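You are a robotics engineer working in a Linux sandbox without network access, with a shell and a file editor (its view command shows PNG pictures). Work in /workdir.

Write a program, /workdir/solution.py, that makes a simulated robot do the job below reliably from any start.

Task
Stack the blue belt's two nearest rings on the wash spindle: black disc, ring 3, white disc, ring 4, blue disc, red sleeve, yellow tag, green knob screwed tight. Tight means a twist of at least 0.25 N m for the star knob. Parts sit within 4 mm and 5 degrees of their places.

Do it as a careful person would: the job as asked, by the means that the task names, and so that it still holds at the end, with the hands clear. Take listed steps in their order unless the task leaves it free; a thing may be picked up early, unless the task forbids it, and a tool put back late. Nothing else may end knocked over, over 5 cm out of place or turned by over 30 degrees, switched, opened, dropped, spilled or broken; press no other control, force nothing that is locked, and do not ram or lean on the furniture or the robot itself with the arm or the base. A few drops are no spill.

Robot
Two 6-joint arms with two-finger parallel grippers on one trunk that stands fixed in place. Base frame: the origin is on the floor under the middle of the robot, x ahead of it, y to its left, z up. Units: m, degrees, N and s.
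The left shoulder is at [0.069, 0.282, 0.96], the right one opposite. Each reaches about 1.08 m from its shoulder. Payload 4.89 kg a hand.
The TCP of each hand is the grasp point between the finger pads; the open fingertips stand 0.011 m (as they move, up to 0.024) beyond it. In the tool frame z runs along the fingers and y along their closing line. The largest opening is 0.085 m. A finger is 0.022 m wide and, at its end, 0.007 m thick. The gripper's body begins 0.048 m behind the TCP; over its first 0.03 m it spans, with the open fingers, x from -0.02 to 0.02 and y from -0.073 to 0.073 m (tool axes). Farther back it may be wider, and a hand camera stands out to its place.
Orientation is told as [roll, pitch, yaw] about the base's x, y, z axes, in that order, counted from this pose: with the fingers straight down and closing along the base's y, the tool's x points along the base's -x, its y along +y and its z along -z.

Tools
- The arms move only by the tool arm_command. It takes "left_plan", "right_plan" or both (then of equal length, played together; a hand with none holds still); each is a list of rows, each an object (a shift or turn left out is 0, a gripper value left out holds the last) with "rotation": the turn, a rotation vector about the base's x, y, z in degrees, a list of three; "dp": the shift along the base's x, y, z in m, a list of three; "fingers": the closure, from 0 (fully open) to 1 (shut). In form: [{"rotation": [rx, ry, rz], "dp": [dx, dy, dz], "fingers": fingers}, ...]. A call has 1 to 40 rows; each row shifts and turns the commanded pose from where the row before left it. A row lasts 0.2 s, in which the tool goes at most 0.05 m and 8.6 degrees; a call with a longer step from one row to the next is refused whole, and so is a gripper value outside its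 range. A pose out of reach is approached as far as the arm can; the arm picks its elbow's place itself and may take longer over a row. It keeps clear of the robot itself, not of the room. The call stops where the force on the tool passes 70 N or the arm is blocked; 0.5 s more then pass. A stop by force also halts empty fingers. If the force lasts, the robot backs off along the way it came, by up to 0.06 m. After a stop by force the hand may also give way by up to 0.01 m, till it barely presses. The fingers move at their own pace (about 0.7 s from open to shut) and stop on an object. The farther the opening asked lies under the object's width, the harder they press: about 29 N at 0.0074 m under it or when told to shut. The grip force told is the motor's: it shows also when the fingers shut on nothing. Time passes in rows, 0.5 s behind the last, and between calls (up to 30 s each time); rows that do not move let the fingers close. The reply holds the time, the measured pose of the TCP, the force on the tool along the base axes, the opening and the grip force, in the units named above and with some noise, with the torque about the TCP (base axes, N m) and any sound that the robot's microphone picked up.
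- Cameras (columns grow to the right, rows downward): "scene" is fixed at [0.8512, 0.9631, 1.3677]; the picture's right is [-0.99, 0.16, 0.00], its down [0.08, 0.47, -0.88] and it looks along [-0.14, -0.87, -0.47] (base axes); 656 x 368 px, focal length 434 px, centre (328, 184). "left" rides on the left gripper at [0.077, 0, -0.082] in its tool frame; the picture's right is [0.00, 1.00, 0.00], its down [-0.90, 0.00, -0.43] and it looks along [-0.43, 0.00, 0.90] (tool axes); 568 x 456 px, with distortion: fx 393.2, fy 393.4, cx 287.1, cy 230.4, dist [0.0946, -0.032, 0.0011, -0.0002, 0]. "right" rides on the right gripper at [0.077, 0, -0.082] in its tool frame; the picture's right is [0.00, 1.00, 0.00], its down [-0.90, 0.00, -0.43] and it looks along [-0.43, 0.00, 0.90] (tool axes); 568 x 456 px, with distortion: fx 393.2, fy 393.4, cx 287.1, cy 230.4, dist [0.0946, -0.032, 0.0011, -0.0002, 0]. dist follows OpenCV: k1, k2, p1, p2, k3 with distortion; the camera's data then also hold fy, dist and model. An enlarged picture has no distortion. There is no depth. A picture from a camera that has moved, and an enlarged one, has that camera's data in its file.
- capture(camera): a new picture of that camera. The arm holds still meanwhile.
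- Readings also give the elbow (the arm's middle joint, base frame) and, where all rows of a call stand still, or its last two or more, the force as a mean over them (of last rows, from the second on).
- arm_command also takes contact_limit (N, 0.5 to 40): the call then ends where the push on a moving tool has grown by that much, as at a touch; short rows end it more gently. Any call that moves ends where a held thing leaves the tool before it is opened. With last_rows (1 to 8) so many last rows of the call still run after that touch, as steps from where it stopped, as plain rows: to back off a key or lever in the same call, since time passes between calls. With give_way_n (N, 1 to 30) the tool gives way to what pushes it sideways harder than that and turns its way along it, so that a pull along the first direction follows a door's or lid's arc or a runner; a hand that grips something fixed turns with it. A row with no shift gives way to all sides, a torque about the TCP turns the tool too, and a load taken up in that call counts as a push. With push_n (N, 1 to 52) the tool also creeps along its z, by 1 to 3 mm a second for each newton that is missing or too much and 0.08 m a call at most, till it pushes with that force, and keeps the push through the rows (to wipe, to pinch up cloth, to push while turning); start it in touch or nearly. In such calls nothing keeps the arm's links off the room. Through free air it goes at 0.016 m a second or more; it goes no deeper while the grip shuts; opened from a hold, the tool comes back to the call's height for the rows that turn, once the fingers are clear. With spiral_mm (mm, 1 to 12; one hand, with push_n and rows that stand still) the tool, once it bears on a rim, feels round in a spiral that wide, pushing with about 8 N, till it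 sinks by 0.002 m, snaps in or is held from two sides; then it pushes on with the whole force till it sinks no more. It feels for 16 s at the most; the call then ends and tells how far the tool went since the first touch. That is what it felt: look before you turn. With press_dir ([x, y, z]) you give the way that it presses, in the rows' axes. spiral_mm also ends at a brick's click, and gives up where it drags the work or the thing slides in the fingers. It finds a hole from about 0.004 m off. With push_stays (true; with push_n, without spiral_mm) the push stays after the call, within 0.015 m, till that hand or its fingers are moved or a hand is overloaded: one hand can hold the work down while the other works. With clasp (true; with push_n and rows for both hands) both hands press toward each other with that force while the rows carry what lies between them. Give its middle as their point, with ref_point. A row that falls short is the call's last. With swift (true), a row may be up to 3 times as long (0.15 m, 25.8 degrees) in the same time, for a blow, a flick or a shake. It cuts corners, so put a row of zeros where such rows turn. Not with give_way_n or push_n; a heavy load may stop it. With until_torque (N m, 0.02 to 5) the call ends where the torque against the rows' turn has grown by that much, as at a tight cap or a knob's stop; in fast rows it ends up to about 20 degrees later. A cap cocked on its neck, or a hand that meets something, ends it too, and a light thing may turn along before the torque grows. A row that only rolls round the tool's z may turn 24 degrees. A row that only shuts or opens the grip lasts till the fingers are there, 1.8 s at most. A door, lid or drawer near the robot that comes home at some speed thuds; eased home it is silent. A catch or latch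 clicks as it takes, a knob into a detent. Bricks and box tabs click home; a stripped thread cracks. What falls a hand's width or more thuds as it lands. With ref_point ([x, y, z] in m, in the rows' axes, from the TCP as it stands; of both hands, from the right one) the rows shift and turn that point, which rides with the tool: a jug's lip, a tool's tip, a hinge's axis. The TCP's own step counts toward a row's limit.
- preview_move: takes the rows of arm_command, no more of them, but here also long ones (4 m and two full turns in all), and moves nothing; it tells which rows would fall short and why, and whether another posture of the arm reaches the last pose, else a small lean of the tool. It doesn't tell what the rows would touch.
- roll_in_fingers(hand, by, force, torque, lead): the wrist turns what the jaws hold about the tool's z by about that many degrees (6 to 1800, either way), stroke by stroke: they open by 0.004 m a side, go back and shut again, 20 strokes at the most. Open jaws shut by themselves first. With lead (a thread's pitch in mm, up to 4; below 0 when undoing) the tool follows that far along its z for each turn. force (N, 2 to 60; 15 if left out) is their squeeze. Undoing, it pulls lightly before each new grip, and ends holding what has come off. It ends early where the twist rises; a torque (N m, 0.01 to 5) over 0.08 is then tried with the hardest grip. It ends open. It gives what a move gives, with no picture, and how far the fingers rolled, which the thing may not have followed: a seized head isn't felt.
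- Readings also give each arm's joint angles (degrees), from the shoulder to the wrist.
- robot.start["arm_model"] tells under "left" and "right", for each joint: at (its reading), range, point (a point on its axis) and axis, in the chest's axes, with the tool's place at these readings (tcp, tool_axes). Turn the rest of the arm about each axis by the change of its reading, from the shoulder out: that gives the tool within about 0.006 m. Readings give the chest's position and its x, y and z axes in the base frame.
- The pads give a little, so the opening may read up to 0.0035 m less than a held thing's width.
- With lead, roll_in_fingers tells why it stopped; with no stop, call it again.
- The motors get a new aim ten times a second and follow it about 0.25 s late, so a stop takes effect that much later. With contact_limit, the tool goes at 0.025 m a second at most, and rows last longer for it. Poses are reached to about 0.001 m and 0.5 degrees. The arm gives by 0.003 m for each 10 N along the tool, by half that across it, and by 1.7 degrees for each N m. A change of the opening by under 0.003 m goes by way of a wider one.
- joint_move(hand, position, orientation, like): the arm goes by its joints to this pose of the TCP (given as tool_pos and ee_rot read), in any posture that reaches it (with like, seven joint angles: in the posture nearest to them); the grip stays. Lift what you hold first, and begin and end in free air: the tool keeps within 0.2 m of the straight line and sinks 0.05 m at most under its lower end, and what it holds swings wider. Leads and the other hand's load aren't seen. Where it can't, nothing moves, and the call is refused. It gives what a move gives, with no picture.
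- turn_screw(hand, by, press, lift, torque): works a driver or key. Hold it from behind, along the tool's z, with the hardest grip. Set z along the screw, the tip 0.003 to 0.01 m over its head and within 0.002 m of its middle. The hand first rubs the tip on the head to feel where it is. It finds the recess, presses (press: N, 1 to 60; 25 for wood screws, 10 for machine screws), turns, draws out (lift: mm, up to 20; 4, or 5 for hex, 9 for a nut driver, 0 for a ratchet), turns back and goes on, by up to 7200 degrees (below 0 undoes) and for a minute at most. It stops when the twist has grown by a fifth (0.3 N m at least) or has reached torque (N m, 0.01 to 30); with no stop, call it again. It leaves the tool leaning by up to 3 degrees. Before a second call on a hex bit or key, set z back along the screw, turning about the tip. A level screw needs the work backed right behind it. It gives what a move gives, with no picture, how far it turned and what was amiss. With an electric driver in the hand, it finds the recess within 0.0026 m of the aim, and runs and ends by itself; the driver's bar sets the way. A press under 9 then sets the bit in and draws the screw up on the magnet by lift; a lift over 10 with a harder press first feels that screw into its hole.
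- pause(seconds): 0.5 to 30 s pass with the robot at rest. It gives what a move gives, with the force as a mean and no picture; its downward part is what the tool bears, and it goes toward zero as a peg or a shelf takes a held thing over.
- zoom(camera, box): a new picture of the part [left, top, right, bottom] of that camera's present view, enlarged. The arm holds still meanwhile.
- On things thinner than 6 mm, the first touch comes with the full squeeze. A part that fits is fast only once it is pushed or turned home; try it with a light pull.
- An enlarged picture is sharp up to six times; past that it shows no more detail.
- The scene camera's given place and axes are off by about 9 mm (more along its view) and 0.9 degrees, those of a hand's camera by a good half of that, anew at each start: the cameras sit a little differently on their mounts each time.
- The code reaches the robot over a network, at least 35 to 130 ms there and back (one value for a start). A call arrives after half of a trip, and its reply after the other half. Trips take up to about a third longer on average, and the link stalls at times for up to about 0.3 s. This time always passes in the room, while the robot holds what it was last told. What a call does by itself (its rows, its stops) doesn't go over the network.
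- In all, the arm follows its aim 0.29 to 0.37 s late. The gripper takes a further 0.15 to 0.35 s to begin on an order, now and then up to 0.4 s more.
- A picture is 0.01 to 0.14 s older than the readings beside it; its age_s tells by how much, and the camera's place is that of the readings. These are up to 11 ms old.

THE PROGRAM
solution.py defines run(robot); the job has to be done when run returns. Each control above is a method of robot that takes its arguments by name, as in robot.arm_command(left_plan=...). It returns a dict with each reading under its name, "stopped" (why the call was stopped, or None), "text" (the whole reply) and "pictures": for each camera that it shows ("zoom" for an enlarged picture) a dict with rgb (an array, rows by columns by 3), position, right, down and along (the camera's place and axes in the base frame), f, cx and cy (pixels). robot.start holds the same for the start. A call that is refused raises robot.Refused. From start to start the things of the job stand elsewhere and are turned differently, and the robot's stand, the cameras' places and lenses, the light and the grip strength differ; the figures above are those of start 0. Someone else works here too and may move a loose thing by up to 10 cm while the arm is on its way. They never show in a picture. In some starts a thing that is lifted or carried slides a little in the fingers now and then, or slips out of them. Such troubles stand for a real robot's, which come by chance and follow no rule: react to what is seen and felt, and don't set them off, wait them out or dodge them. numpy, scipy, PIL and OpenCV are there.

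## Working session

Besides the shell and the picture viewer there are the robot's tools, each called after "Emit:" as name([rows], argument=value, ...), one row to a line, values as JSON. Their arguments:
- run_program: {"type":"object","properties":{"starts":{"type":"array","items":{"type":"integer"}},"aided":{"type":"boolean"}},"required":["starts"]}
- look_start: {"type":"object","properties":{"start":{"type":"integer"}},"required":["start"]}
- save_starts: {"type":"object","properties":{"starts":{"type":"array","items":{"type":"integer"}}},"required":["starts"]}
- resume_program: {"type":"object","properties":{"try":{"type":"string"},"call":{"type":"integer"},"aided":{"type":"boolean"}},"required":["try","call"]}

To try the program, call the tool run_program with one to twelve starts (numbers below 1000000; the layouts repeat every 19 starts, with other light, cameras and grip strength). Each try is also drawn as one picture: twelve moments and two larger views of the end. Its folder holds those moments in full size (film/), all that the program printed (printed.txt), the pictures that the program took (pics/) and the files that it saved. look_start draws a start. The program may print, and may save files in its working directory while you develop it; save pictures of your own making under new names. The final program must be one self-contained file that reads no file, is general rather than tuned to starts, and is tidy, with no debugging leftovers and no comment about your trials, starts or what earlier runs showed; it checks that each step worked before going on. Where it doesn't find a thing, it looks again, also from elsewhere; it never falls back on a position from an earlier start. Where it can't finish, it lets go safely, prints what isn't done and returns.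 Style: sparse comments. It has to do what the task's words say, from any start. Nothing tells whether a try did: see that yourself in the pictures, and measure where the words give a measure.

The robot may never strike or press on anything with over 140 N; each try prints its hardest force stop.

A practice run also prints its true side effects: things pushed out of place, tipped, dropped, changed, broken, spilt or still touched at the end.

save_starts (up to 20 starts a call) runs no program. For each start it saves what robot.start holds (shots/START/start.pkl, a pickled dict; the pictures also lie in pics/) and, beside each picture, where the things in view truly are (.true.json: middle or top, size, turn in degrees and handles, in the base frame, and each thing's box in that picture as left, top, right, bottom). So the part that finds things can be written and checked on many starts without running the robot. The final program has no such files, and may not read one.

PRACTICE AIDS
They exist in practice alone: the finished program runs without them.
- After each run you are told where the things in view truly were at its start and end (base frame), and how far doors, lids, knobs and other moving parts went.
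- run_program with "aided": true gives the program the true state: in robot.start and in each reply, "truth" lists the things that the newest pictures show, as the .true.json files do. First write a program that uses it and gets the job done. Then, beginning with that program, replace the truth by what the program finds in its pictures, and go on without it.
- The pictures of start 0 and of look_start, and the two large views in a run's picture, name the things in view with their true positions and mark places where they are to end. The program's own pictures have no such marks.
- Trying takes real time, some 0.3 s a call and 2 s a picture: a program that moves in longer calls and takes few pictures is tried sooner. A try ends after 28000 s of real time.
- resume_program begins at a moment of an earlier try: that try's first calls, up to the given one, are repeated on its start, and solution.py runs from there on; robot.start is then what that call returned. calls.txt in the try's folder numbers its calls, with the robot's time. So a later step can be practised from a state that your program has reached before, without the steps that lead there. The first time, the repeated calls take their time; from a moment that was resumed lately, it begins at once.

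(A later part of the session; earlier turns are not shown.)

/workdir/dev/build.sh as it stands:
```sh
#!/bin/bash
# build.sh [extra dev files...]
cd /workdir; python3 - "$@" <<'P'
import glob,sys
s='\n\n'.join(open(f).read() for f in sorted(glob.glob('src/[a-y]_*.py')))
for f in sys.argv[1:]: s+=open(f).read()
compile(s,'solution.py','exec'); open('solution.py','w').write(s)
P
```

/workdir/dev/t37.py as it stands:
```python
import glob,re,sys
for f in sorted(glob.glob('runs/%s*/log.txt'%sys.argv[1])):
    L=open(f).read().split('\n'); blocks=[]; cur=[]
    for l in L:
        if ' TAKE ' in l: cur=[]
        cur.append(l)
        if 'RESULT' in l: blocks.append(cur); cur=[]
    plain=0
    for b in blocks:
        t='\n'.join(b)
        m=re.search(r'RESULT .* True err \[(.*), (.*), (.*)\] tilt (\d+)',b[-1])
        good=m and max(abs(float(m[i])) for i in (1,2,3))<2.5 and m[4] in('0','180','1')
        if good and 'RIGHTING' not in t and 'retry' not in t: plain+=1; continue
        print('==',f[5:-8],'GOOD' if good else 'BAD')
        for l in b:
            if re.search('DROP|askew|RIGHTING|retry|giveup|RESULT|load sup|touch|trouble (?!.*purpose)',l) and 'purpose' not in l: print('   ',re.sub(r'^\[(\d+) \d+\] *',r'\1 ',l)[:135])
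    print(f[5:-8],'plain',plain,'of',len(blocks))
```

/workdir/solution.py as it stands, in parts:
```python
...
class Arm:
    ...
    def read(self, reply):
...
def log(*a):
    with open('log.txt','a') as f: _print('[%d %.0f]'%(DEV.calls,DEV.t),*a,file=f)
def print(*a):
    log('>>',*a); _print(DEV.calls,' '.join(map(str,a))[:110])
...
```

```bash
cd /workdir; dev/build.sh; python3 dev/t37.py 033
```

```text
== 033_start222 BAD
    94 DROP ring 4 row 7 h 130 moved [-135.9, 20.2]
    108 askew ring 4 ('0.70', 'slant 26', [809.5, -301.1, 896.7], 'err [0.2, -0.3, -0.6] tilt 26')
    108 RIGHTING ring 4 None
    162 giveup ring 4 the ring 4 was not found again
    162 RESULT ring 4 False err [67.2, -8.7, -16.8] tilt 26
== 033_start222 GOOD
    176 DROP yellow tag row 11 h 49 moved [92.2, -180.0]
    192 askew yellow tag ('0.82', 'slant 27', [519.9, 124.5, 809.0], 'err [-0.5, -0.4, -0.6] tilt 27')
    192 RIGHTING yellow tag ('left', 255, 3, [491.6, 234.8, 799.1], np.int64(-165))
    203 load sup 0.78 shift [0.3, -0.9, -0.3] y -0.9 tilt 29.7 err [0.2, 1.3, -0.5] tilt 1
    205 touch h 0.3 off [-42.5, 392.5] lim 4
    210 RESULT yellow tag True err [0.1, 0.5, -0.9] tilt 0
== 033_start222 GOOD
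    300 DROP blue disc row 10 h 63 moved [-80.9, -147.1]
    315 askew blue disc ('0.81', 'slant 22', [546.4, 89.7, 809.5], 'err [-0.4, -0.5, 0.1] tilt 23')
    315 RIGHTING blue disc ('left', 278, 8, [548.5, 144.4, 799.1], np.int64(-170))
    324 load sup 0.88 shift [0.1, -0.9, -1.0] y -0.9 tilt 30.8 err [-0.4, 1.5, -0.9] tilt 1
    326 touch h 0.0 off [14.6, 301.9] lim 4
    331 RESULT blue disc True err [0.2, 1.0, -1.1] tilt 0
== 033_start222 BAD
    368 DROP red sleeve row 8 h 168 moved [49.9, 9.3]
    381 askew red sleeve None
    435 giveup red sleeve the red sleeve was not found again
    435 RESULT red sleeve False err [-203.6, -467.6, 799.1] tilt 0
== 033_start222 GOOD
    446 DROP yellow tag row 11 h 50 moved [67.9, -170.7]
    461 askew yellow tag ('0.79', 'slant 22', [525.0, 100.2, 808.9], 'err [0.2, 0.6, -1.5] tilt 26')
    461 RIGHTING yellow tag ('left', 62, 8, [533.4, 264.2, 799.1], np.int64(-140))
    471 load sup 0.74 shift [-0.2, -0.7, 1.2] y -0.7 tilt 29.9 err [0.5, 1.3, 0.4] tilt 5
    473 touch h 2.4 off [-1.2, 422.1] lim 4
    478 RESULT yellow tag True err [0.4, 1.2, -0.9] tilt 0
033_start222 plain 5 of 10
== 033_start230 GOOD
    65 DROP red sleeve row 11 h 39 moved [69.4, -201.9]
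    81 askew red sleeve ('0.78', 'slant 29', [630.1, 207.8, 806.5], 'err [0.3, 0.3, 0.2] tilt 30')
    81 RIGHTING red sleeve ('left', 149, 1, [680.0, -22.9, 799.2], np.int64(-180))
    91 load sup 0.89 shift [0.2, 0.0, -0.0] y 0.0 tilt 30.2 err [0.1, -0.1, -0.4] tilt 1
    93 touch h 1.3 off [-36.9, 122.3] lim 4
    98 RESULT red sleeve True err [0.8, 0.5, -0.8] tilt 0
== 033_start230 GOOD
    110 DROP ring 4 row 7 h 169 moved [-127.2, 72.5]
    122 askew ring 4 ('0.69', 'slant 27', [941.5, -233.7, 897.7], 'err [-0.4, -0.8, 0.3] tilt 27')
    122 RIGHTING ring 4 ('right', 210, 18, [620.1, 313.0, 799.2], np.int64(-105))
    133 load sup 0.77 shift [-6.3, 0.2, -13.5] y 0.2 tilt 44.8 err [0.4, -0.0, -0.6] tilt 1
    135 touch h -0.0 off [-96.6, 458.8] lim 4
    143 RESULT ring 4 True err [0.1, -0.0, -0.8] tilt 0
== 033_start230 BAD
    319 DROP red sleeve row 14 h 169 moved [100.1, -79.2]
    331 askew red sleeve None
    385 giveup red sleeve the red sleeve was not found again
    385 RESULT red sleeve False err [275.6, -102.1, 799.2] tilt 180
033_start230 plain 8 of 11
== 033_start231 BAD
    67 DROP red sleeve row 13 h 49 moved [13.0, -239.2]
    83 askew red sleeve ('0.55', 'slant 8', [797.0, 261.2, 799.8], 'err [1.8, 0.5, -0.3] tilt 180')
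    83 RIGHTING red sleeve None
    136 giveup red sleeve the red sleeve was not found again
    136 RESULT red sleeve False err [-41.6, 127.0, -0.9] tilt 180
== 033_start231 BAD
    224 DROP ring 3 row 10 h 170 moved [-102.6, 107.0]
    236 askew ring 3 None
    290 giveup ring 3 the ring 3 was not found again
    290 RESULT ring 3 False err [-124.7, 7.3, -0.8] tilt 0
== 033_start231 GOOD
    301 DROP blue disc row 9 h 169 moved [-14.7, -146.0]
    315 askew blue disc ('0.88', 'slant 0', [735.2, 111.4, 809.8], 'err [1.4, 0.4, -0.4] tilt 0')
    315 RIGHTING blue disc ('left', 190, 15, [712.3, 206.1, 799.1], np.int64(-160))
    326 load sup 0.66 shift [1.5, 0.7, -1.5] y 0.7 tilt 15.3 err [0.2, -0.1, -2.2] tilt 1
    328 touch h -0.8 off [-115.8, 252.5] lim 4
    333 RESULT blue disc True err [0.2, -0.1, -1.1] tilt 0
== 033_start231 BAD
    344 DROP white disc row 13 h 170 moved [128.1, -134.6]
    356 askew white disc None
    370 RESULT white disc True err [1.8, -1.1, -3.8] tilt 8
033_start231 plain 5 of 9
== 033_start233 GOOD
    90 DROP ring 4 row 11 h 170 moved [-211.9, 24.2]
    102 askew ring 4 ('0.67', 'slant 31', [812.2, -242.6, 898.8], 'err [0.8, 0.3, -2.1] tilt 33')
    102 RIGHTING ring 4 ('right', 300, 14, [597.3, 369.5, 799.8], np.int64(-105))
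    112 load sup 0.89 shift [0.8, -0.1, 0.1] y -0.1 tilt 45.1 err [-0.1, 1.0, -1.4] tilt 2
    114 touch h -1.3 off [-56.6, 499.5] lim 4
    122 RESULT ring 4 True err [-0.5, 0.3, -0.2] tilt 0
== 033_start233 BAD
    164 DROP red sleeve row 13 h 110 moved [43.5, -212.4]
    179 askew red sleeve None
    232 giveup red sleeve the red sleeve was not found again
    232 RESULT red sleeve False err [289.6, 220.9, 796.8] tilt 90
== 033_start233 BAD
    327 DROP white disc row 8 h 170 moved [24.1, -79.1]
    339 askew white disc None
    341 RESULT white disc True err [-2.0, 1.7, -3.2] tilt 7
== 033_start233 GOOD
    381 DROP yellow tag row 13 h 169 moved [59.0, -149.8]
    395 askew yellow tag ('0.87', 'slant 32', [644.7, 4.3, 812.2], 'err [-0.1, 0.6, -0.6] tilt 34')
    395 RIGHTING yellow tag ('left', 94, -2, [672.3, 162.7, 799.8], np.int64(-160))
    407 load sup 0.80 shift [-0.2, -0.2, 0.5] y -0.2 tilt 30.0 err [0.2, -0.1, -0.5] tilt 1
    409 touch h -0.1 off [18.6, 292.5] lim 4
    415 RESULT yellow tag True err [-0.3, 0.3, -0.2] tilt 0
== 033_start233 GOOD
    426 DROP black disc row 10 h 170 moved [-9.2, -166.0]
    440 askew black disc ('0.84', 'slant 17', [560.7, 97.1, 809.5], 'err [0.1, 0.2, 0.1] tilt 16')
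    440 RIGHTING black disc ('left', 307, 13, [597.3, 369.5, 799.8], np.int64(-115))
    448 load sup 0.80 shift [0.5, -0.3, -0.0] y -0.3 tilt 28.9 err [-0.7, 0.3, -0.7] tilt 1
    450 touch h 0.5 off [-55.8, 499.3] lim 4
    457 RESULT black disc True err [-0.7, 0.1, -0.2] tilt 0
033_start233 plain 6 of 11
```

```bash
cd /workdir; dev/build.sh; cp solution.py dev/solution_034.py; rm -rf dev/src_034; cp -r src dev/src_034; diff dev/solution_029.py solution.py; python3 - <<'E'
s=open('solution.py').read(); print(len(s.splitlines()),'lines; longest',max(map(len,s.splitlines())), [w for w in ('DEV','pickle','truth','open(','log(') if w in s])
E
```

```text
439a440,444
> def agreement(views, shape, pos, rot):
>     fits = [fit(view, shape, pos, rot, (0.1, 0.1, 0.1, 1, 1, 1), widths=(2, 1.5)) for view in views]
>     return Sight(pos, rot, np.mean([sight.support for sight in fits]))
> 
> 
452,453c457
<         fits = [fit(view, shape, middle - rot @ half, rot, (0.1, 0.1, 0.1, 1, 1, 1), widths=(2, 1.5)) for view in views]
<         sights.append(Sight(middle - rot @ half, rot, np.mean([sight.support for sight in fits])))
---
>         sights.append(agreement(views, shape, middle - rot @ half, rot))
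777a782,786
>     def is_another(self, name, pos):
>         """Whether what is seen at pos belongs to the spindle or is the other ring."""
>         twins = [part.pos for other, part in self.parts.items() if other != name and SHAPES[other] is SHAPES[name]]
>         return apart(pos, self.spindle.pos) < 0.02 or any(np.linalg.norm(pos - twin) < 0.02 for twin in twins)
> 
1069,1070c1078,1079
<         """The part's pose if it leans or lies on something close to near, or None."""
<         cell, sights = self.cell, []
---
>         """The part's pose if it leans or lies on something close to near; None if it rather seems to lie flat."""
>         cell, shape = self.cell, SHAPES[name]
1073,1079c1082,1090
<         for dx, dy, level in product((-0.11, 0, 0.11), (-0.11, 0, 0.11), levels):
<             sights += find_in_space(views, SHAPES[name], np.array([near[0] + dx, near[1] + dy, level + 0.025]))
<         for sight in ranked(sights):
<             best_here = ranked(other for other in sights if np.linalg.norm(other.pos - sight.pos) < 0.02)[0]
<             if sight.support > 0.5 and not cell.lies_flat(best_here) and apart(sight.pos, cell.spindle.pos) > 0.02:
<                 return best_here
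<         return None
---
>         flat = [agreement(views, shape, sight.pos, sight.rot) for view, level in product(views, levels)
>                 for sight in find(view, shape, np.r_[near[:2], level], 0.2)
>                 if cell.on_open_bench(sight.pos) or cell.on_belt(sight.pos)]
>         askew = [sight for dx, dy, level in product((-0.11, 0, 0.11), (-0.11, 0, 0.11), levels)
>                  for sight in find_in_space(views, shape, np.array([near[0] + dx, near[1] + dy, level + 0.025]))
>                  if not cell.lies_flat(sight)]
>         needed = max([0.5] + [sight.support + 0.05 for sight in flat if not cell.is_another(name, sight.pos)])
>         return next((sight for sight in ranked(askew)
>                      if sight.support > needed and not cell.is_another(name, sight.pos)), None)
1456 lines; longest 120 []
```

Emit:
run_program(starts=[240,241,242,243,244,245,246,247,248,249,250,251])

```text
start 240: the program ran to its end; ended at 844 s after 316 calls; force stops 0; side effects: none; picture: runs/034_start240/film.png
truly, at the start (base frame, m): wash spindle middle [0.633, -0.136, 0.874], turned -131.0 degrees; black disc middle [0.51, 0.035, 0.809], turned -102.0 degrees; white disc middle [0.6, 0.152, 0.815], turned -108.0 degrees; blue disc middle [0.501, 0.345, 0.816], turned -82.0 degrees; red sleeve middle [0.609, 0.064, 0.81], turned 8.0 degrees; yellow lot tag middle [0.477, 0.132, 0.805], turned 31.0 degrees; steel ring middle [0.823, -0.308, 0.893], turned -21.0 degrees; steel ring middle [1.014, -0.31, 0.893], turned -159.0 degrees; star knob middle [0.612, -0.003, 0.811], turned -149.0 degrees; steel ring middle [0.759, 0.243, 0.818], turned -90.0 degrees; bench scale tare button middle [0.724, 0.365, 0.819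], slid to -0.0 (shut 0.0, open 0.002)
truly, at the end (base frame, m): wash spindle middle [0.633, -0.136, 0.874], turned -131.0 degrees; black disc middle [0.633, -0.136, 0.829], turned -111.0 degrees; white disc middle [0.633, -0.136, 0.855], turned -134.0 degrees; blue disc middle [0.633, -0.136, 0.888], turned -136.0 degrees; red sleeve middle [0.633, -0.136, 0.914], turned -5.0 degrees; yellow lot tag middle [0.633, -0.136, 0.929], turned 5.0 degrees; steel ring middle [0.633, -0.135, 0.839], turned -6.0 degrees; steel ring middle [0.633, -0.136, 0.871], turned -149.0 degrees; star knob middle [0.633, -0.136, 0.945], turned 166.0 degrees
truly, parts that move: bench scale tare button slides from 0 (shut) to 2 (open) mm: -0 at the start, -0 to -0 on the way, -0 at the end; gauge block drawer slides from 0 (shut) to 360 (open) mm: 0 at the start, 0 to 0 on the way, 0 at the end; gauge platen slides from 0 (shut) to 55 (open) mm: -0 at the start, -0 to -0 on the way, -0 at the end; demagnetiser pulse button slides from 0 (shut) to 4 (open) mm: -0 at the start, -0 to -0 on the way, -0 at the end; demagnetiser switch turns from 0 (shut) to 60 (open) degrees: 0 at the start, 0 to 0 on the way, 0 at the end
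Trying again: the green knob is not where it was.
All parts are stacked and the knob is tight.

start 241: the program ran to its end; ended at 824 s after 297 calls; force stops 0; side effects: none; picture: runs/034_start241/film.png
truly, at the start (base frame, m): wash spindle middle [0.534, -0.158, 0.874], turned 56.0 degrees; black disc middle [0.436, 0.043, 0.809], turned 42.0 degrees; white disc middle [0.55, 0.037, 0.815], turned -36.0 degrees; blue disc middle [0.605, 0.195, 0.816], turned -99.0 degrees; red sleeve middle [0.528, 0.215, 0.81], turned 176.0 degrees; yellow lot tag middle [0.453, 0.226, 0.805], turned -66.0 degrees; steel ring middle [0.759, -0.299, 0.893], turned 10.0 degrees; steel ring middle [0.882, -0.31, 0.893], turned 112.0 degrees; star knob middle [0.462, 0.334, 0.811], turned 40.0 degrees; steel ring middle [0.709, 0.243, 0.818], turned -90.0 degrees; bench scale tare button middle [0.674, 0.365, 0.819], slid to -0.0 (shut 0.0, open 0.002); parts tray middle [0.755, 0.15, 0.809], turned -90.0 degrees; steel ring middle [0.802, 0.15, 0.818], turned -22.0 degrees; steel ring middle [0.802, 0.243, 0.818], turned -39.0 degrees
truly, at the end (base frame, m): wash spindle middle [0.534, -0.158, 0.874], turned 56.0 degrees; black disc middle [0.534, -0.158, 0.829], turned 20.0 degrees; white disc middle [0.534, -0.158, 0.855], turned -56.0 degrees; blue disc middle [0.534, -0.158, 0.888], turned -150.0 degrees; red sleeve middle [0.535, -0.157, 0.914], turned 139.0 degrees; yellow lot tag middle [0.535, -0.158, 0.929], turned -111.0 degrees; steel ring middle [0.535, -0.159, 0.839], turned 30.0 degrees; steel ring middle [0.533, -0.157, 0.871], turned 122.0 degrees; star knob middle [0.534, -0.158, 0.945], turned -31.0 degrees
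truly, parts that move: bench scale tare button slides from 0 (shut) to 2 (open) mm: -0 at the start, -0 to -0 on the way, -0 at the end; gauge block drawer slides from 0 (shut) to 360 (open) mm: 0 at the start, 0 to 0 on the way, 0 at the end; demagnetiser pulse button slides from 0 (shut) to 4 (open) mm: -0 at the start, -0 to -0 on the way, -0 at the end
Trying again: the ring 3 left the fingers.
All parts are stacked and the knob is tight.

start 242: the program ran to its end; ended at 774 s after 280 calls; force stops 0; side effects: none; picture: runs/034_start242/film.png
truly, at the start (base frame, m): wash spindle middle [0.557, 0.015, 0.874], turned -96.0 degrees; black disc middle [0.465, 0.174, 0.809], turned 155.0 degrees; white disc middle [0.58, 0.189, 0.815], turned 91.0 degrees; blue disc middle [0.455, 0.522, 0.816], turned 94.0 degrees; red sleeve middle [0.478, 0.324, 0.81], turned -176.0 degrees; yellow lot tag middle [0.539, 0.467, 0.805], turned -93.0 degrees; steel ring middle [0.74, -0.162, 0.893], turned -20.0 degrees; steel ring middle [0.845, -0.16, 0.893], turned -65.0 degrees; star knob middle [0.602, 0.301, 0.811], turned -124.0 degrees; bench scale tare button middle [0.674, 0.515, 0.819], slid to -0.0 (shut 0.0, open 0.002); steel ring middle [0.709, 0.393, 0.818], turned -90.0 degrees; bench scale middle [0.76, 0.57, 0.809], turned -90.0 degrees; steel ring middle [0.802, 0.393, 0.818], turned -39.0 degrees; parts tray middle [0.755, 0.3, 0.809], turned -90.0 degrees
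truly, at the end (base frame, m): wash spindle middle [0.557, 0.015, 0.874], turned -96.0 degrees; black disc middle [0.557, 0.015, 0.829], turned 134.0 degrees; white disc middle [0.557, 0.015, 0.855], turned 71.0 degrees; blue disc middle [0.557, 0.016, 0.888], turned 29.0 degrees; red sleeve middle [0.557, 0.015, 0.914], turned 160.0 degrees; yellow lot tag middle [0.557, 0.015, 0.929], turned -149.0 degrees; steel ring middle [0.557, 0.016, 0.839], turned 10.0 degrees; steel ring middle [0.558, 0.014, 0.871], turned -59.0 degrees; star knob middle [0.557, 0.015, 0.945], turned 177.0 degrees
truly, parts that move: bench scale tare button slides from 0 (shut) to 2 (open) mm: -0 at the start, -0 to -0 on the way, -0 at the end; gauge block drawer slides from 0 (shut) to 360 (open) mm: 0 at the start, 0 to 0 on the way, 0 at the end; demagnetiser pulse button slides from 0 (shut) to 4 (open) mm: -0 at the start, -0 to -0 on the way, -0 at the end; gauge platen slides from 0 (shut) to 55 (open) mm: -0 at the start, -0 to -0 on the way, -0 at the end; ramp roller turns from 0 (shut) to 360 (open) degrees: 0 at the start, 0 to 0 on the way, 0 at the end; ramp roller turns from 0 (shut) to 360 (open) degrees: 0 at the start, 0 to 0 on the way, 0 at the end
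All parts are stacked and the knob is tight.

start 243: the program ran to its end; ended at 770 s after 273 calls; force stops 0; side effects: none; picture: runs/034_start243/film.png
truly, at the start (base frame, m): wash spindle middle [0.591, -0.189, 0.874], turned -108.0 degrees; black disc middle [0.48, -0.035, 0.809], turned 103.0 degrees; white disc middle [0.639, -0.031, 0.815], turned -12.0 degrees; blue disc middle [0.628, 0.154, 0.816], turned -100.0 degrees; red sleeve middle [0.633, 0.362, 0.81], turned -15.0 degrees; yellow lot tag middle [0.496, 0.094, 0.805], turned 167.0 degrees; steel ring middle [0.789, -0.265, 0.893], turned -22.0 degrees; steel ring middle [0.895, -0.26, 0.893], turned -65.0 degrees; star knob middle [0.602, 0.267, 0.811], turned -22.0 degrees; steel ring middle [0.759, 0.293, 0.818], turned -90.0 degrees; bench scale tare button middle [0.724, 0.415, 0.819], slid to -0.0 (shut 0.0, open 0.002); parts tray middle [0.805, 0.2, 0.809], turned -90.0 degrees
truly, at the end (base frame, m): wash spindle middle [0.591, -0.189, 0.874], turned -108.0 degrees; black disc middle [0.591, -0.19, 0.829], turned 83.0 degrees; white disc middle [0.591, -0.189, 0.855], turned -22.0 degrees; blue disc middle [0.591, -0.189, 0.888], turned -130.0 degrees; red sleeve middle [0.592, -0.189, 0.914], turned -65.0 degrees; yellow lot tag middle [0.591, -0.189, 0.929], turned 138.0 degrees; steel ring middle [0.592, -0.189, 0.839], turned 2.0 degrees; steel ring middle [0.591, -0.189, 0.871], turned -49.0 degrees; star knob middle [0.591, -0.189, 0.945], turned -94.0 degrees
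truly, parts that move: bench scale tare button slides from 0 (shut) to 2 (open) mm: -0 at the start, -0 to -0 on the way, -0 at the end; gauge block drawer slides from 0 (shut) to 360 (open) mm: 0 at the start, 0 to 0 on the way, 0 at the end; demagnetiser pulse button slides from 0 (shut) to 4 (open) mm: -0 at the start, -0 to -0 on the way, -0 at the end; height gauge zero button slides from 0 (shut) to 4 (open) mm: -0 at the start, -0 to -0 on the way, -0 at the end; gauge platen slides from 0 (shut) to 55 (open) mm: -0 at the start, -0 to -0 on the way, -0 at the end
All parts are stacked and the knob is tight.

start 244: the program ran to its end; ended at 930 s after 314 calls; force stops 0; side effects: none; picture: runs/034_start244/film.png
truly, at the start (base frame, m): wash spindle middle [0.738, -0.094, 0.874], turned -1.0 degrees; black disc middle [0.584, 0.159, 0.809], turned 84.0 degrees; white disc middle [0.697, 0.061, 0.815], turned -19.0 degrees; blue disc middle [0.73, 0.189, 0.816], turned -113.0 degrees; red sleeve middle [0.685, 0.386, 0.81], turned 115.0 degrees; yellow lot tag middle [0.573, 0.303, 0.805], turned -61.0 degrees; steel ring middle [0.92, -0.258, 0.893], turned -21.0 degrees; steel ring middle [1.044, -0.255, 0.893], turned -152.0 degrees; star knob middle [0.659, 0.31, 0.811], turned -137.0 degrees; bench scale tare button middle [0.824, 0.415, 0.819], slid to -0.0 (shut 0.0, open 0.002); steel ring middle [0.859, 0.293, 0.818], turned -90.0 degrees
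truly, at the end (base frame, m): wash spindle middle [0.738, -0.094, 0.874], turned -1.0 degrees; black disc middle [0.739, -0.094, 0.829], turned 74.0 degrees; white disc middle [0.739, -0.094, 0.855], turned -30.0 degrees; blue disc middle [0.739, -0.094, 0.888], turned -132.0 degrees; red sleeve middle [0.739, -0.094, 0.914], turned -35.0 degrees; yellow lot tag middle [0.739, -0.094, 0.929], turned -86.0 degrees; steel ring middle [0.739, -0.094, 0.839], turned -6.0 degrees; steel ring middle [0.739, -0.093, 0.871], turned -142.0 degrees; star knob middle [0.738, -0.094, 0.945], turned 157.0 degrees
truly, parts that move: bench scale tare button slides from 0 (shut) to 2 (open) mm: -0 at the start, -0 to -0 on the way, -0 at the end; gauge block drawer slides from 0 (shut) to 360 (open) mm: 0 at the start, 0 to 0 on the way, 0 at the end; gauge platen slides from 0 (shut) to 55 (open) mm: -0 at the start, -0 to -0 on the way, -0 at the end; demagnetiser pulse button slides from 0 (shut) to 4 (open) mm: -0 at the start, -0 to -0 on the way, -0 at the end
Trying again: the part slipped out of the left hand.
Trying again: the part slipped out of the left hand.
All parts are stacked and the knob is tight.

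start 245: the program ran to its end; ended at 830 s after 295 calls; force stops 0; side effects: none; picture: runs/034_start245/film.png
truly, at the start (base frame, m): wash spindle middle [0.74, -0.242, 0.874], turned 32.0 degrees; black disc middle [0.651, -0.106, 0.809], turned -112.0 degrees; white disc middle [0.79, -0.089, 0.815], turned 110.0 degrees; blue disc middle [0.684, 0.148, 0.816], turned -60.0 degrees; red sleeve middle [0.814, 0.125, 0.81], turned 126.0 degrees; yellow lot tag middle [0.68, 0.299, 0.805], turned -106.0 degrees; steel ring middle [0.961, -0.339, 0.893], turned 2.0 degrees; steel ring middle [1.11, -0.384, 0.893], turned 5.0 degrees; star knob middle [0.798, 0.302, 0.811], turned -169.0 degrees; bench scale tare button middle [0.874, 0.315, 0.819], slid to -0.0 (shut 0.0, open 0.002)
truly, at the end (base frame, m): wash spindle middle [0.74, -0.242, 0.874], turned 32.0 degrees; black disc middle [0.739, -0.242, 0.829], turned -117.0 degrees; white disc middle [0.74, -0.242, 0.855], turned 95.0 degrees; blue disc middle [0.74, -0.242, 0.888], turned -90.0 degrees; red sleeve middle [0.74, -0.242, 0.914], turned 62.0 degrees; yellow lot tag middle [0.74, -0.242, 0.929], turned -147.0 degrees; steel ring middle [0.74, -0.241, 0.839], turned 7.0 degrees; steel ring middle [0.74, -0.242, 0.871], turned 50.0 degrees; star knob middle [0.74, -0.242, 0.945], turned 119.0 degrees
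truly, parts that move: bench scale tare button slides from 0 (shut) to 2 (open) mm: -0 at the start, -0 to -0 on the way, -0 at the end; gauge block drawer slides from 0 (shut) to 360 (open) mm: 0 at the start, 0 to 0 on the way, 0 at the end; demagnetiser pulse button slides from 0 (shut) to 4 (open) mm: -0 at the start, -0 to -0 on the way, -0 at the end; height gauge zero button slides from 0 (shut) to 4 (open) mm: -0 at the start, -0 to -0 on the way, -0 at the end; ramp roller turns from 0 (shut) to 360 (open) degrees: 0 at the start, 0 to 0 on the way, 0 at the end; ramp roller turns from 0 (shut) to 360 (open) degrees: 0 at the start, 0 to 0 on the way, 0 at the end; ramp roller turns from 0 (shut) to 360 (open) degrees: 0 at the start, 0 to 0 on the way, 0 at the end; ramp roller turns from 0 (shut) to 360 (open) degrees: 0 at the start, 0 to 0 on the way, 0 at the end
All parts are stacked and the knob is tight.

start 246: the program ran to its end; ended at 818 s after 309 calls; force stops 0; side effects: none; picture: runs/034_start246/film.png
truly, at the start (base frame, m): wash spindle middle [0.803, -0.171, 0.874], turned 142.0 degrees; black disc middle [0.621, -0.096, 0.809], turned 29.0 degrees; white disc middle [0.697, 0.016, 0.815], turned 53.0 degrees; blue disc middle [0.67, 0.161, 0.816], turned -119.0 degrees; red sleeve middle [0.543, 0.159, 0.81], turned 141.0 degrees; yellow lot tag middle [0.552, 0.092, 0.805], turned 94.0 degrees; steel ring middle [0.826, -0.336, 0.893], turned -41.0 degrees; steel ring middle [1.026, -0.328, 0.893], turned -57.0 degrees; star knob middle [0.637, 0.307, 0.811], turned 113.0 degrees; steel ring middle [0.809, 0.243, 0.818], turned -90.0 degrees; bench scale tare button middle [0.774, 0.365, 0.819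], slid to -0.0 (shut 0.0, open 0.002)
truly, at the end (base frame, m): wash spindle middle [0.803, -0.171, 0.874], turned 142.0 degrees; black disc middle [0.803, -0.172, 0.829], turned 17.0 degrees; white disc middle [0.803, -0.171, 0.855], turned 38.0 degrees; blue disc middle [0.803, -0.171, 0.888], turned -144.0 degrees; red sleeve middle [0.803, -0.171, 0.914], turned 117.0 degrees; yellow lot tag middle [0.803, -0.171, 0.929], turned 88.0 degrees; steel ring middle [0.802, -0.17, 0.839], turned -14.0 degrees; steel ring middle [0.803, -0.171, 0.871], turned -27.0 degrees; star knob middle [0.803, -0.171, 0.945], turned 39.0 degrees
truly, parts that move: bench scale tare button slides from 0 (shut) to 2 (open) mm: -0 at the start, -0 to -0 on the way, -0 at the end; gauge block drawer slides from 0 (shut) to 360 (open) mm: 0 at the start, 0 to 0 on the way, 0 at the end; demagnetiser pulse button slides from 0 (shut) to 4 (open) mm: -0 at the start, -0 to -0 on the way, -0 at the end; height gauge zero button slides from 0 (shut) to 4 (open) mm: -0 at the start, -0 to -0 on the way, -0 at the end; gauge platen slides from 0 (shut) to 55 (open) mm: -0 at the start, -0 to -0 on the way, -0 at the end
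All parts are stacked and the knob is tight.

start 247: the program ran to its end; ended at 779 s after 280 calls; force stops 0; side effects: none; picture: runs/034_start247/film.png
truly, at the start (base frame, m): wash spindle middle [0.756, -0.11, 0.874], turned 116.0 degrees; black disc middle [0.605, 0.231, 0.809], turned -125.0 degrees; white disc middle [0.688, 0.065, 0.815], turned -25.0 degrees; blue disc middle [0.738, 0.184, 0.816], turned 145.0 degrees; red sleeve middle [0.689, 0.284, 0.81], turned 128.0 degrees; yellow lot tag middle [0.673, 0.451, 0.805], turned -177.0 degrees; steel ring middle [0.938, -0.208, 0.893], turned -17.0 degrees; steel ring middle [1.045, -0.211, 0.893], turned -65.0 degrees; star knob middle [0.788, 0.357, 0.811], turned 154.0 degrees
truly, at the end (base frame, m): wash spindle middle [0.756, -0.11, 0.874], turned 116.0 degrees; black disc middle [0.756, -0.11, 0.829], turned -155.0 degrees; white disc middle [0.756, -0.109, 0.855], turned -41.0 degrees; blue disc middle [0.757, -0.11, 0.888], turned 124.0 degrees; red sleeve middle [0.756, -0.109, 0.914], turned 104.0 degrees; yellow lot tag middle [0.757, -0.109, 0.929], turned 133.0 degrees; steel ring middle [0.757, -0.11, 0.839], turned -12.0 degrees; steel ring middle [0.756, -0.109, 0.871], turned -60.0 degrees; star knob middle [0.756, -0.11, 0.945], turned 156.0 degrees
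truly, parts that move: bench scale tare button slides from 0 (shut) to 2 (open) mm: -0 at the start, -0 to -0 on the way, -0 at the end; gauge block drawer slides from 0 (shut) to 360 (open) mm: 0 at the start, 0 to 0 on the way, 0 at the end; demagnetiser pulse button slides from 0 (shut) to 4 (open) mm: -0 at the start, -0 to -0 on the way, -0 at the end; height gauge zero button slides from 0 (shut) to 4 (open) mm: -0 at the start, -0 to -0 on the way, -0 at the end; gauge platen slides from 0 (shut) to 55 (open) mm: -0 at the start, -0 to -0 on the way, -0 at the end
All parts are stacked and the knob is tight.

start 248: the program ran to its end; ended at 967 s after 338 calls; force stops 0; side effects: none; picture: runs/034_start248/film.png
truly, at the start (base frame, m): wash spindle middle [0.666, -0.019, 0.874], turned 170.0 degrees; black disc middle [0.491, 0.167, 0.809], turned -22.0 degrees; white disc middle [0.635, 0.144, 0.815], turned -82.0 degrees; blue disc middle [0.628, 0.322, 0.816], turned -95.0 degrees; red sleeve middle [0.602, 0.487, 0.81], turned 148.0 degrees; yellow lot tag middle [0.518, 0.418, 0.805], turned 68.0 degrees; steel ring middle [0.797, -0.151, 0.893], turned -19.0 degrees; steel ring middle [0.904, -0.163, 0.893], turned -69.0 degrees; star knob middle [0.539, 0.261, 0.811], turned -78.0 degrees; steel ring middle [0.759, 0.393, 0.818], turned -90.0 degrees; bench scale tare button middle [0.724, 0.515, 0.819], slid to -0.0 (shut 0.0, open 0.002); parts tray middle [0.805, 0.3, 0.809], turned -90.0 degrees; steel ring middle [0.852, 0.3, 0.818], turned -22.0 degrees; steel ring middle [0.852, 0.393, 0.818], turned -39.0 degrees
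truly, at the end (base frame, m): wash spindle middle [0.666, -0.019, 0.874], turned 170.0 degrees; blue disc middle [0.666, -0.02, 0.888], turned -125.0 degrees; red sleeve middle [0.666, -0.019, 0.914], turned 98.0 degrees; yellow lot tag middle [0.666, -0.019, 0.929], turned 33.0 degrees; steel ring middle [0.666, -0.019, 0.839], turned -4.0 degrees; steel ring middle [0.666, -0.019, 0.871], turned -50.0 degrees; star knob middle [0.666, -0.019, 0.945], turned -138.0 degrees
truly, parts that move: bench scale tare button slides from 0 (shut) to 2 (open) mm: -0 at the start, -0 to -0 on the way, -0 at the end; gauge block drawer slides from 0 (shut) to 360 (open) mm: 0 at the start, 0 to 0 on the way, 0 at the end; demagnetiser pulse button slides from 0 (shut) to 4 (open) mm: -0 at the start, -0 to -0 on the way, -0 at the end; ramp roller turns from 0 (shut) to 360 (open) degrees: 0 at the start, 0 to 0 on the way, 0 at the end; gauge platen slides from 0 (shut) to 55 (open) mm: -0 at the start, -0 to -0 on the way, -0 at the end
Trying again: the part slipped out of the left hand.
Trying again: the part slipped out of the left hand.
Trying again: the green knob is not seen in its place.
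All parts are stacked and the knob is tight.

start 249: the program ran to its end; ended at 847 s after 293 calls; force stops 0; side effects: none; picture: runs/034_start249/film.png
truly, at the start (base frame, m): wash spindle middle [0.717, -0.145, 0.874], turned 43.0 degrees; black disc middle [0.69, 0.084, 0.809], turned -142.0 degrees; white disc middle [0.805, -0.007, 0.815], turned -15.0 degrees; blue disc middle [0.734, 0.217, 0.816], turned -123.0 degrees; red sleeve middle [0.597, 0.332, 0.81], turned -170.0 degrees; yellow lot tag middle [0.606, 0.223, 0.805], turned -92.0 degrees; steel ring middle [0.901, -0.256, 0.893], turned -18.0 degrees; steel ring middle [0.995, -0.26, 0.893], turned -65.0 degrees; star knob middle [0.693, 0.349, 0.811], turned 105.0 degrees
truly, at the end (base frame, m): wash spindle middle [0.717, -0.145, 0.874], turned 43.0 degrees; black disc middle [0.716, -0.145, 0.829], turned -156.0 degrees; white disc middle [0.717, -0.146, 0.855], turned -24.0 degrees; blue disc middle [0.717, -0.146, 0.888], turned -153.0 degrees; red sleeve middle [0.716, -0.145, 0.914], turned 145.0 degrees; yellow lot tag middle [0.716, -0.146, 0.929], turned -114.0 degrees; steel ring middle [0.717, -0.146, 0.839], turned -3.0 degrees; steel ring middle [0.716, -0.146, 0.871], turned -60.0 degrees; star knob middle [0.717, -0.145, 0.945], turned 33.0 degrees
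truly, parts that move: bench scale tare button slides from 0 (shut) to 2 (open) mm: -0 at the start, -0 to -0 on the way, -0 at the end; gauge block drawer slides from 0 (shut) to 360 (open) mm: 0 at the start, 0 to 0 on the way, 0 at the end; demagnetiser pulse button slides from 0 (shut) to 4 (open) mm: -0 at the start, -0 to -0 on the way, -0 at the end; gauge platen slides from 0 (shut) to 55 (open) mm: -0 at the start, -0 to -0 on the way, -0 at the end
Trying again: the part slipped out of the left hand.
All parts are stacked and the knob is tight.

start 250: the program ran to its end; ended at 818 s after 289 calls; force stops 0; side effects: none; picture: runs/034_start250/film.png
truly, at the start (base frame, m): wash spindle middle [0.829, -0.049, 0.874], turned 131.0 degrees; black disc middle [0.555, 0.174, 0.809], turned -145.0 degrees; white disc middle [0.615, 0.049, 0.815], turned 161.0 degrees; blue disc middle [0.744, 0.213, 0.816], turned -75.0 degrees; red sleeve middle [0.752, 0.387, 0.81], turned 59.0 degrees; yellow lot tag middle [0.75, 0.121, 0.805], turned 148.0 degrees; steel ring middle [0.9, -0.207, 0.893], turned -17.0 degrees; steel ring middle [0.995, -0.211, 0.893], turned -65.0 degrees; star knob middle [0.643, 0.3, 0.811], turned -81.0 degrees
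truly, at the end (base frame, m): wash spindle middle [0.829, -0.049, 0.874], turned 131.0 degrees; white disc middle [0.829, -0.049, 0.855], turned 146.0 degrees; blue disc middle [0.829, -0.049, 0.888], turned -90.0 degrees; red sleeve middle [0.828, -0.049, 0.914], turned 26.0 degrees; yellow lot tag middle [0.829, -0.049, 0.929], turned 143.0 degrees; steel ring middle [0.829, -0.049, 0.839], turned -6.0 degrees; steel ring middle [0.829, -0.049, 0.871], turned -66.0 degrees; star knob middle [0.829, -0.049, 0.945], turned -141.0 degrees
truly, parts that move: bench scale tare button slides from 0 (shut) to 2 (open) mm: -0 at the start, -0 to -0 on the way, -0 at the end; gauge block drawer slides from 0 (shut) to 360 (open) mm: 0 at the start, 0 to 0 on the way, 0 at the end; demagnetiser pulse button slides from 0 (shut) to 4 (open) mm: -0 at the start, -0 to -0 on the way, -0 at the end; ramp roller turns from 0 (shut) to 360 (open) degrees: 0 at the start, 0 to 0 on the way, 0 at the end; ramp roller turns from 0 (shut) to 360 (open) degrees: 0 at the start, 0 to 0 on the way, 0 at the end; demagnetiser switch turns from 0 (shut) to 60 (open) degrees: 0 at the start, 0 to 0 on the way, 0 at the end
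All parts are stacked and the knob is tight.

start 251: the program ran to its end; ended at 954 s after 340 calls; force stops 0; side effects: none; picture: runs/034_start251/film.png
truly, at the start (base frame, m): wash spindle middle [0.583, -0.071, 0.874], turned 62.0 degrees; black disc middle [0.506, 0.135, 0.809], turned -36.0 degrees; white disc middle [0.578, 0.255, 0.815], turned 8.0 degrees; blue disc middle [0.621, 0.416, 0.816], turned -179.0 degrees; red sleeve middle [0.52, 0.35, 0.81], turned -179.0 degrees; yellow lot tag middle [0.63, 0.125, 0.805], turned 170.0 degrees; steel ring middle [0.799, -0.208, 0.893], turned -16.0 degrees; steel ring middle [0.983, -0.174, 0.893], turned -60.0 degrees; star knob middle [0.482, 0.265, 0.811], turned 78.0 degrees; steel ring middle [0.759, 0.343, 0.818], turned -90.0 degrees; bench scale tare button middle [0.724, 0.465, 0.819], slid to -0.0 (shut 0.0, open 0.002)
truly, at the end (base frame, m): wash spindle middle [0.583, -0.071, 0.874], turned 62.0 degrees; black disc middle [0.583, -0.071, 0.829], turned -45.0 degrees; white disc middle [0.583, -0.072, 0.855], turned -20.0 degrees; blue disc middle [0.584, -0.072, 0.888], turned 132.0 degrees; red sleeve middle [0.583, -0.071, 0.914], turned 129.0 degrees; yellow lot tag middle [0.583, -0.071, 0.929], turned 160.0 degrees; steel ring middle [0.582, -0.071, 0.839], turned 4.0 degrees; steel ring middle [0.583, -0.071, 0.871], turned -50.0 degrees; star knob middle [0.583, -0.071, 0.945], turned 5.0 degrees
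truly, parts that move: bench scale tare button slides from 0 (shut) to 2 (open) mm: -0 at the start, -0 to -0 on the way, -0 at the end; gauge block drawer slides from 0 (shut) to 360 (open) mm: 0 at the start, 0 to 0 on the way, 0 at the end; demagnetiser pulse button slides from 0 (shut) to 4 (open) mm: -0 at the start, -0 to -0 on the way, -0 at the end; demagnetiser switch turns from 0 (shut) to 60 (open) degrees: 0 at the start, 0 to 0 on the way, 0 at the end
Trying again: the black disc is not where it was.
Trying again: the part slipped out of the left hand.
All parts are stacked and the knob is tight.
```

```bash
cd /workdir; for d in runs/034_start*; do echo ${d#*start} $(grep -c roll_in $d/calls.txt) $(grep roll_in $d/calls.txt | awk '{print $2}'); done; python3 - <<'E'
import glob,cv2,numpy as np
ims=[]
def add(f,t):
    im=cv2.resize(cv2.imread(f),(380,305)); cv2.putText(im,t,(5,22),0,.7,(0,255,255),2); ims.append(im)
for d in sorted(glob.glob('runs/034_start*')): add(sorted(glob.glob(d+'/pics/*.png'))[-1],d[-3:])
for f in sorted(glob.glob('runs/034_start248/pics/*.png'))[-5:-1]: add(f,'248 '+f.split('/')[-1][:-4])
cv2.imwrite('pics/ends034.png',np.vstack([np.hstack(ims[i:i+4]) for i in range(0,16,4)]))
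E
```

```text
240 3 721.8 789.7 827.5
241 3 699.3 765.7 804.8
242 3 651.8 718.2 757.9
243 3 640.5 708.7 748.5
244 3 789.1 858.2 909.0
245 3 694.8 761.6 810.4
246 3 683.1 750.1 798.6
247 3 640.4 707.5 758.4
248 3 830.9 897.8 936.5
249 3 704.7 774.1 826.0
250 3 680.7 748.8 798.1
251 3 815.0 883.0 932.7
```

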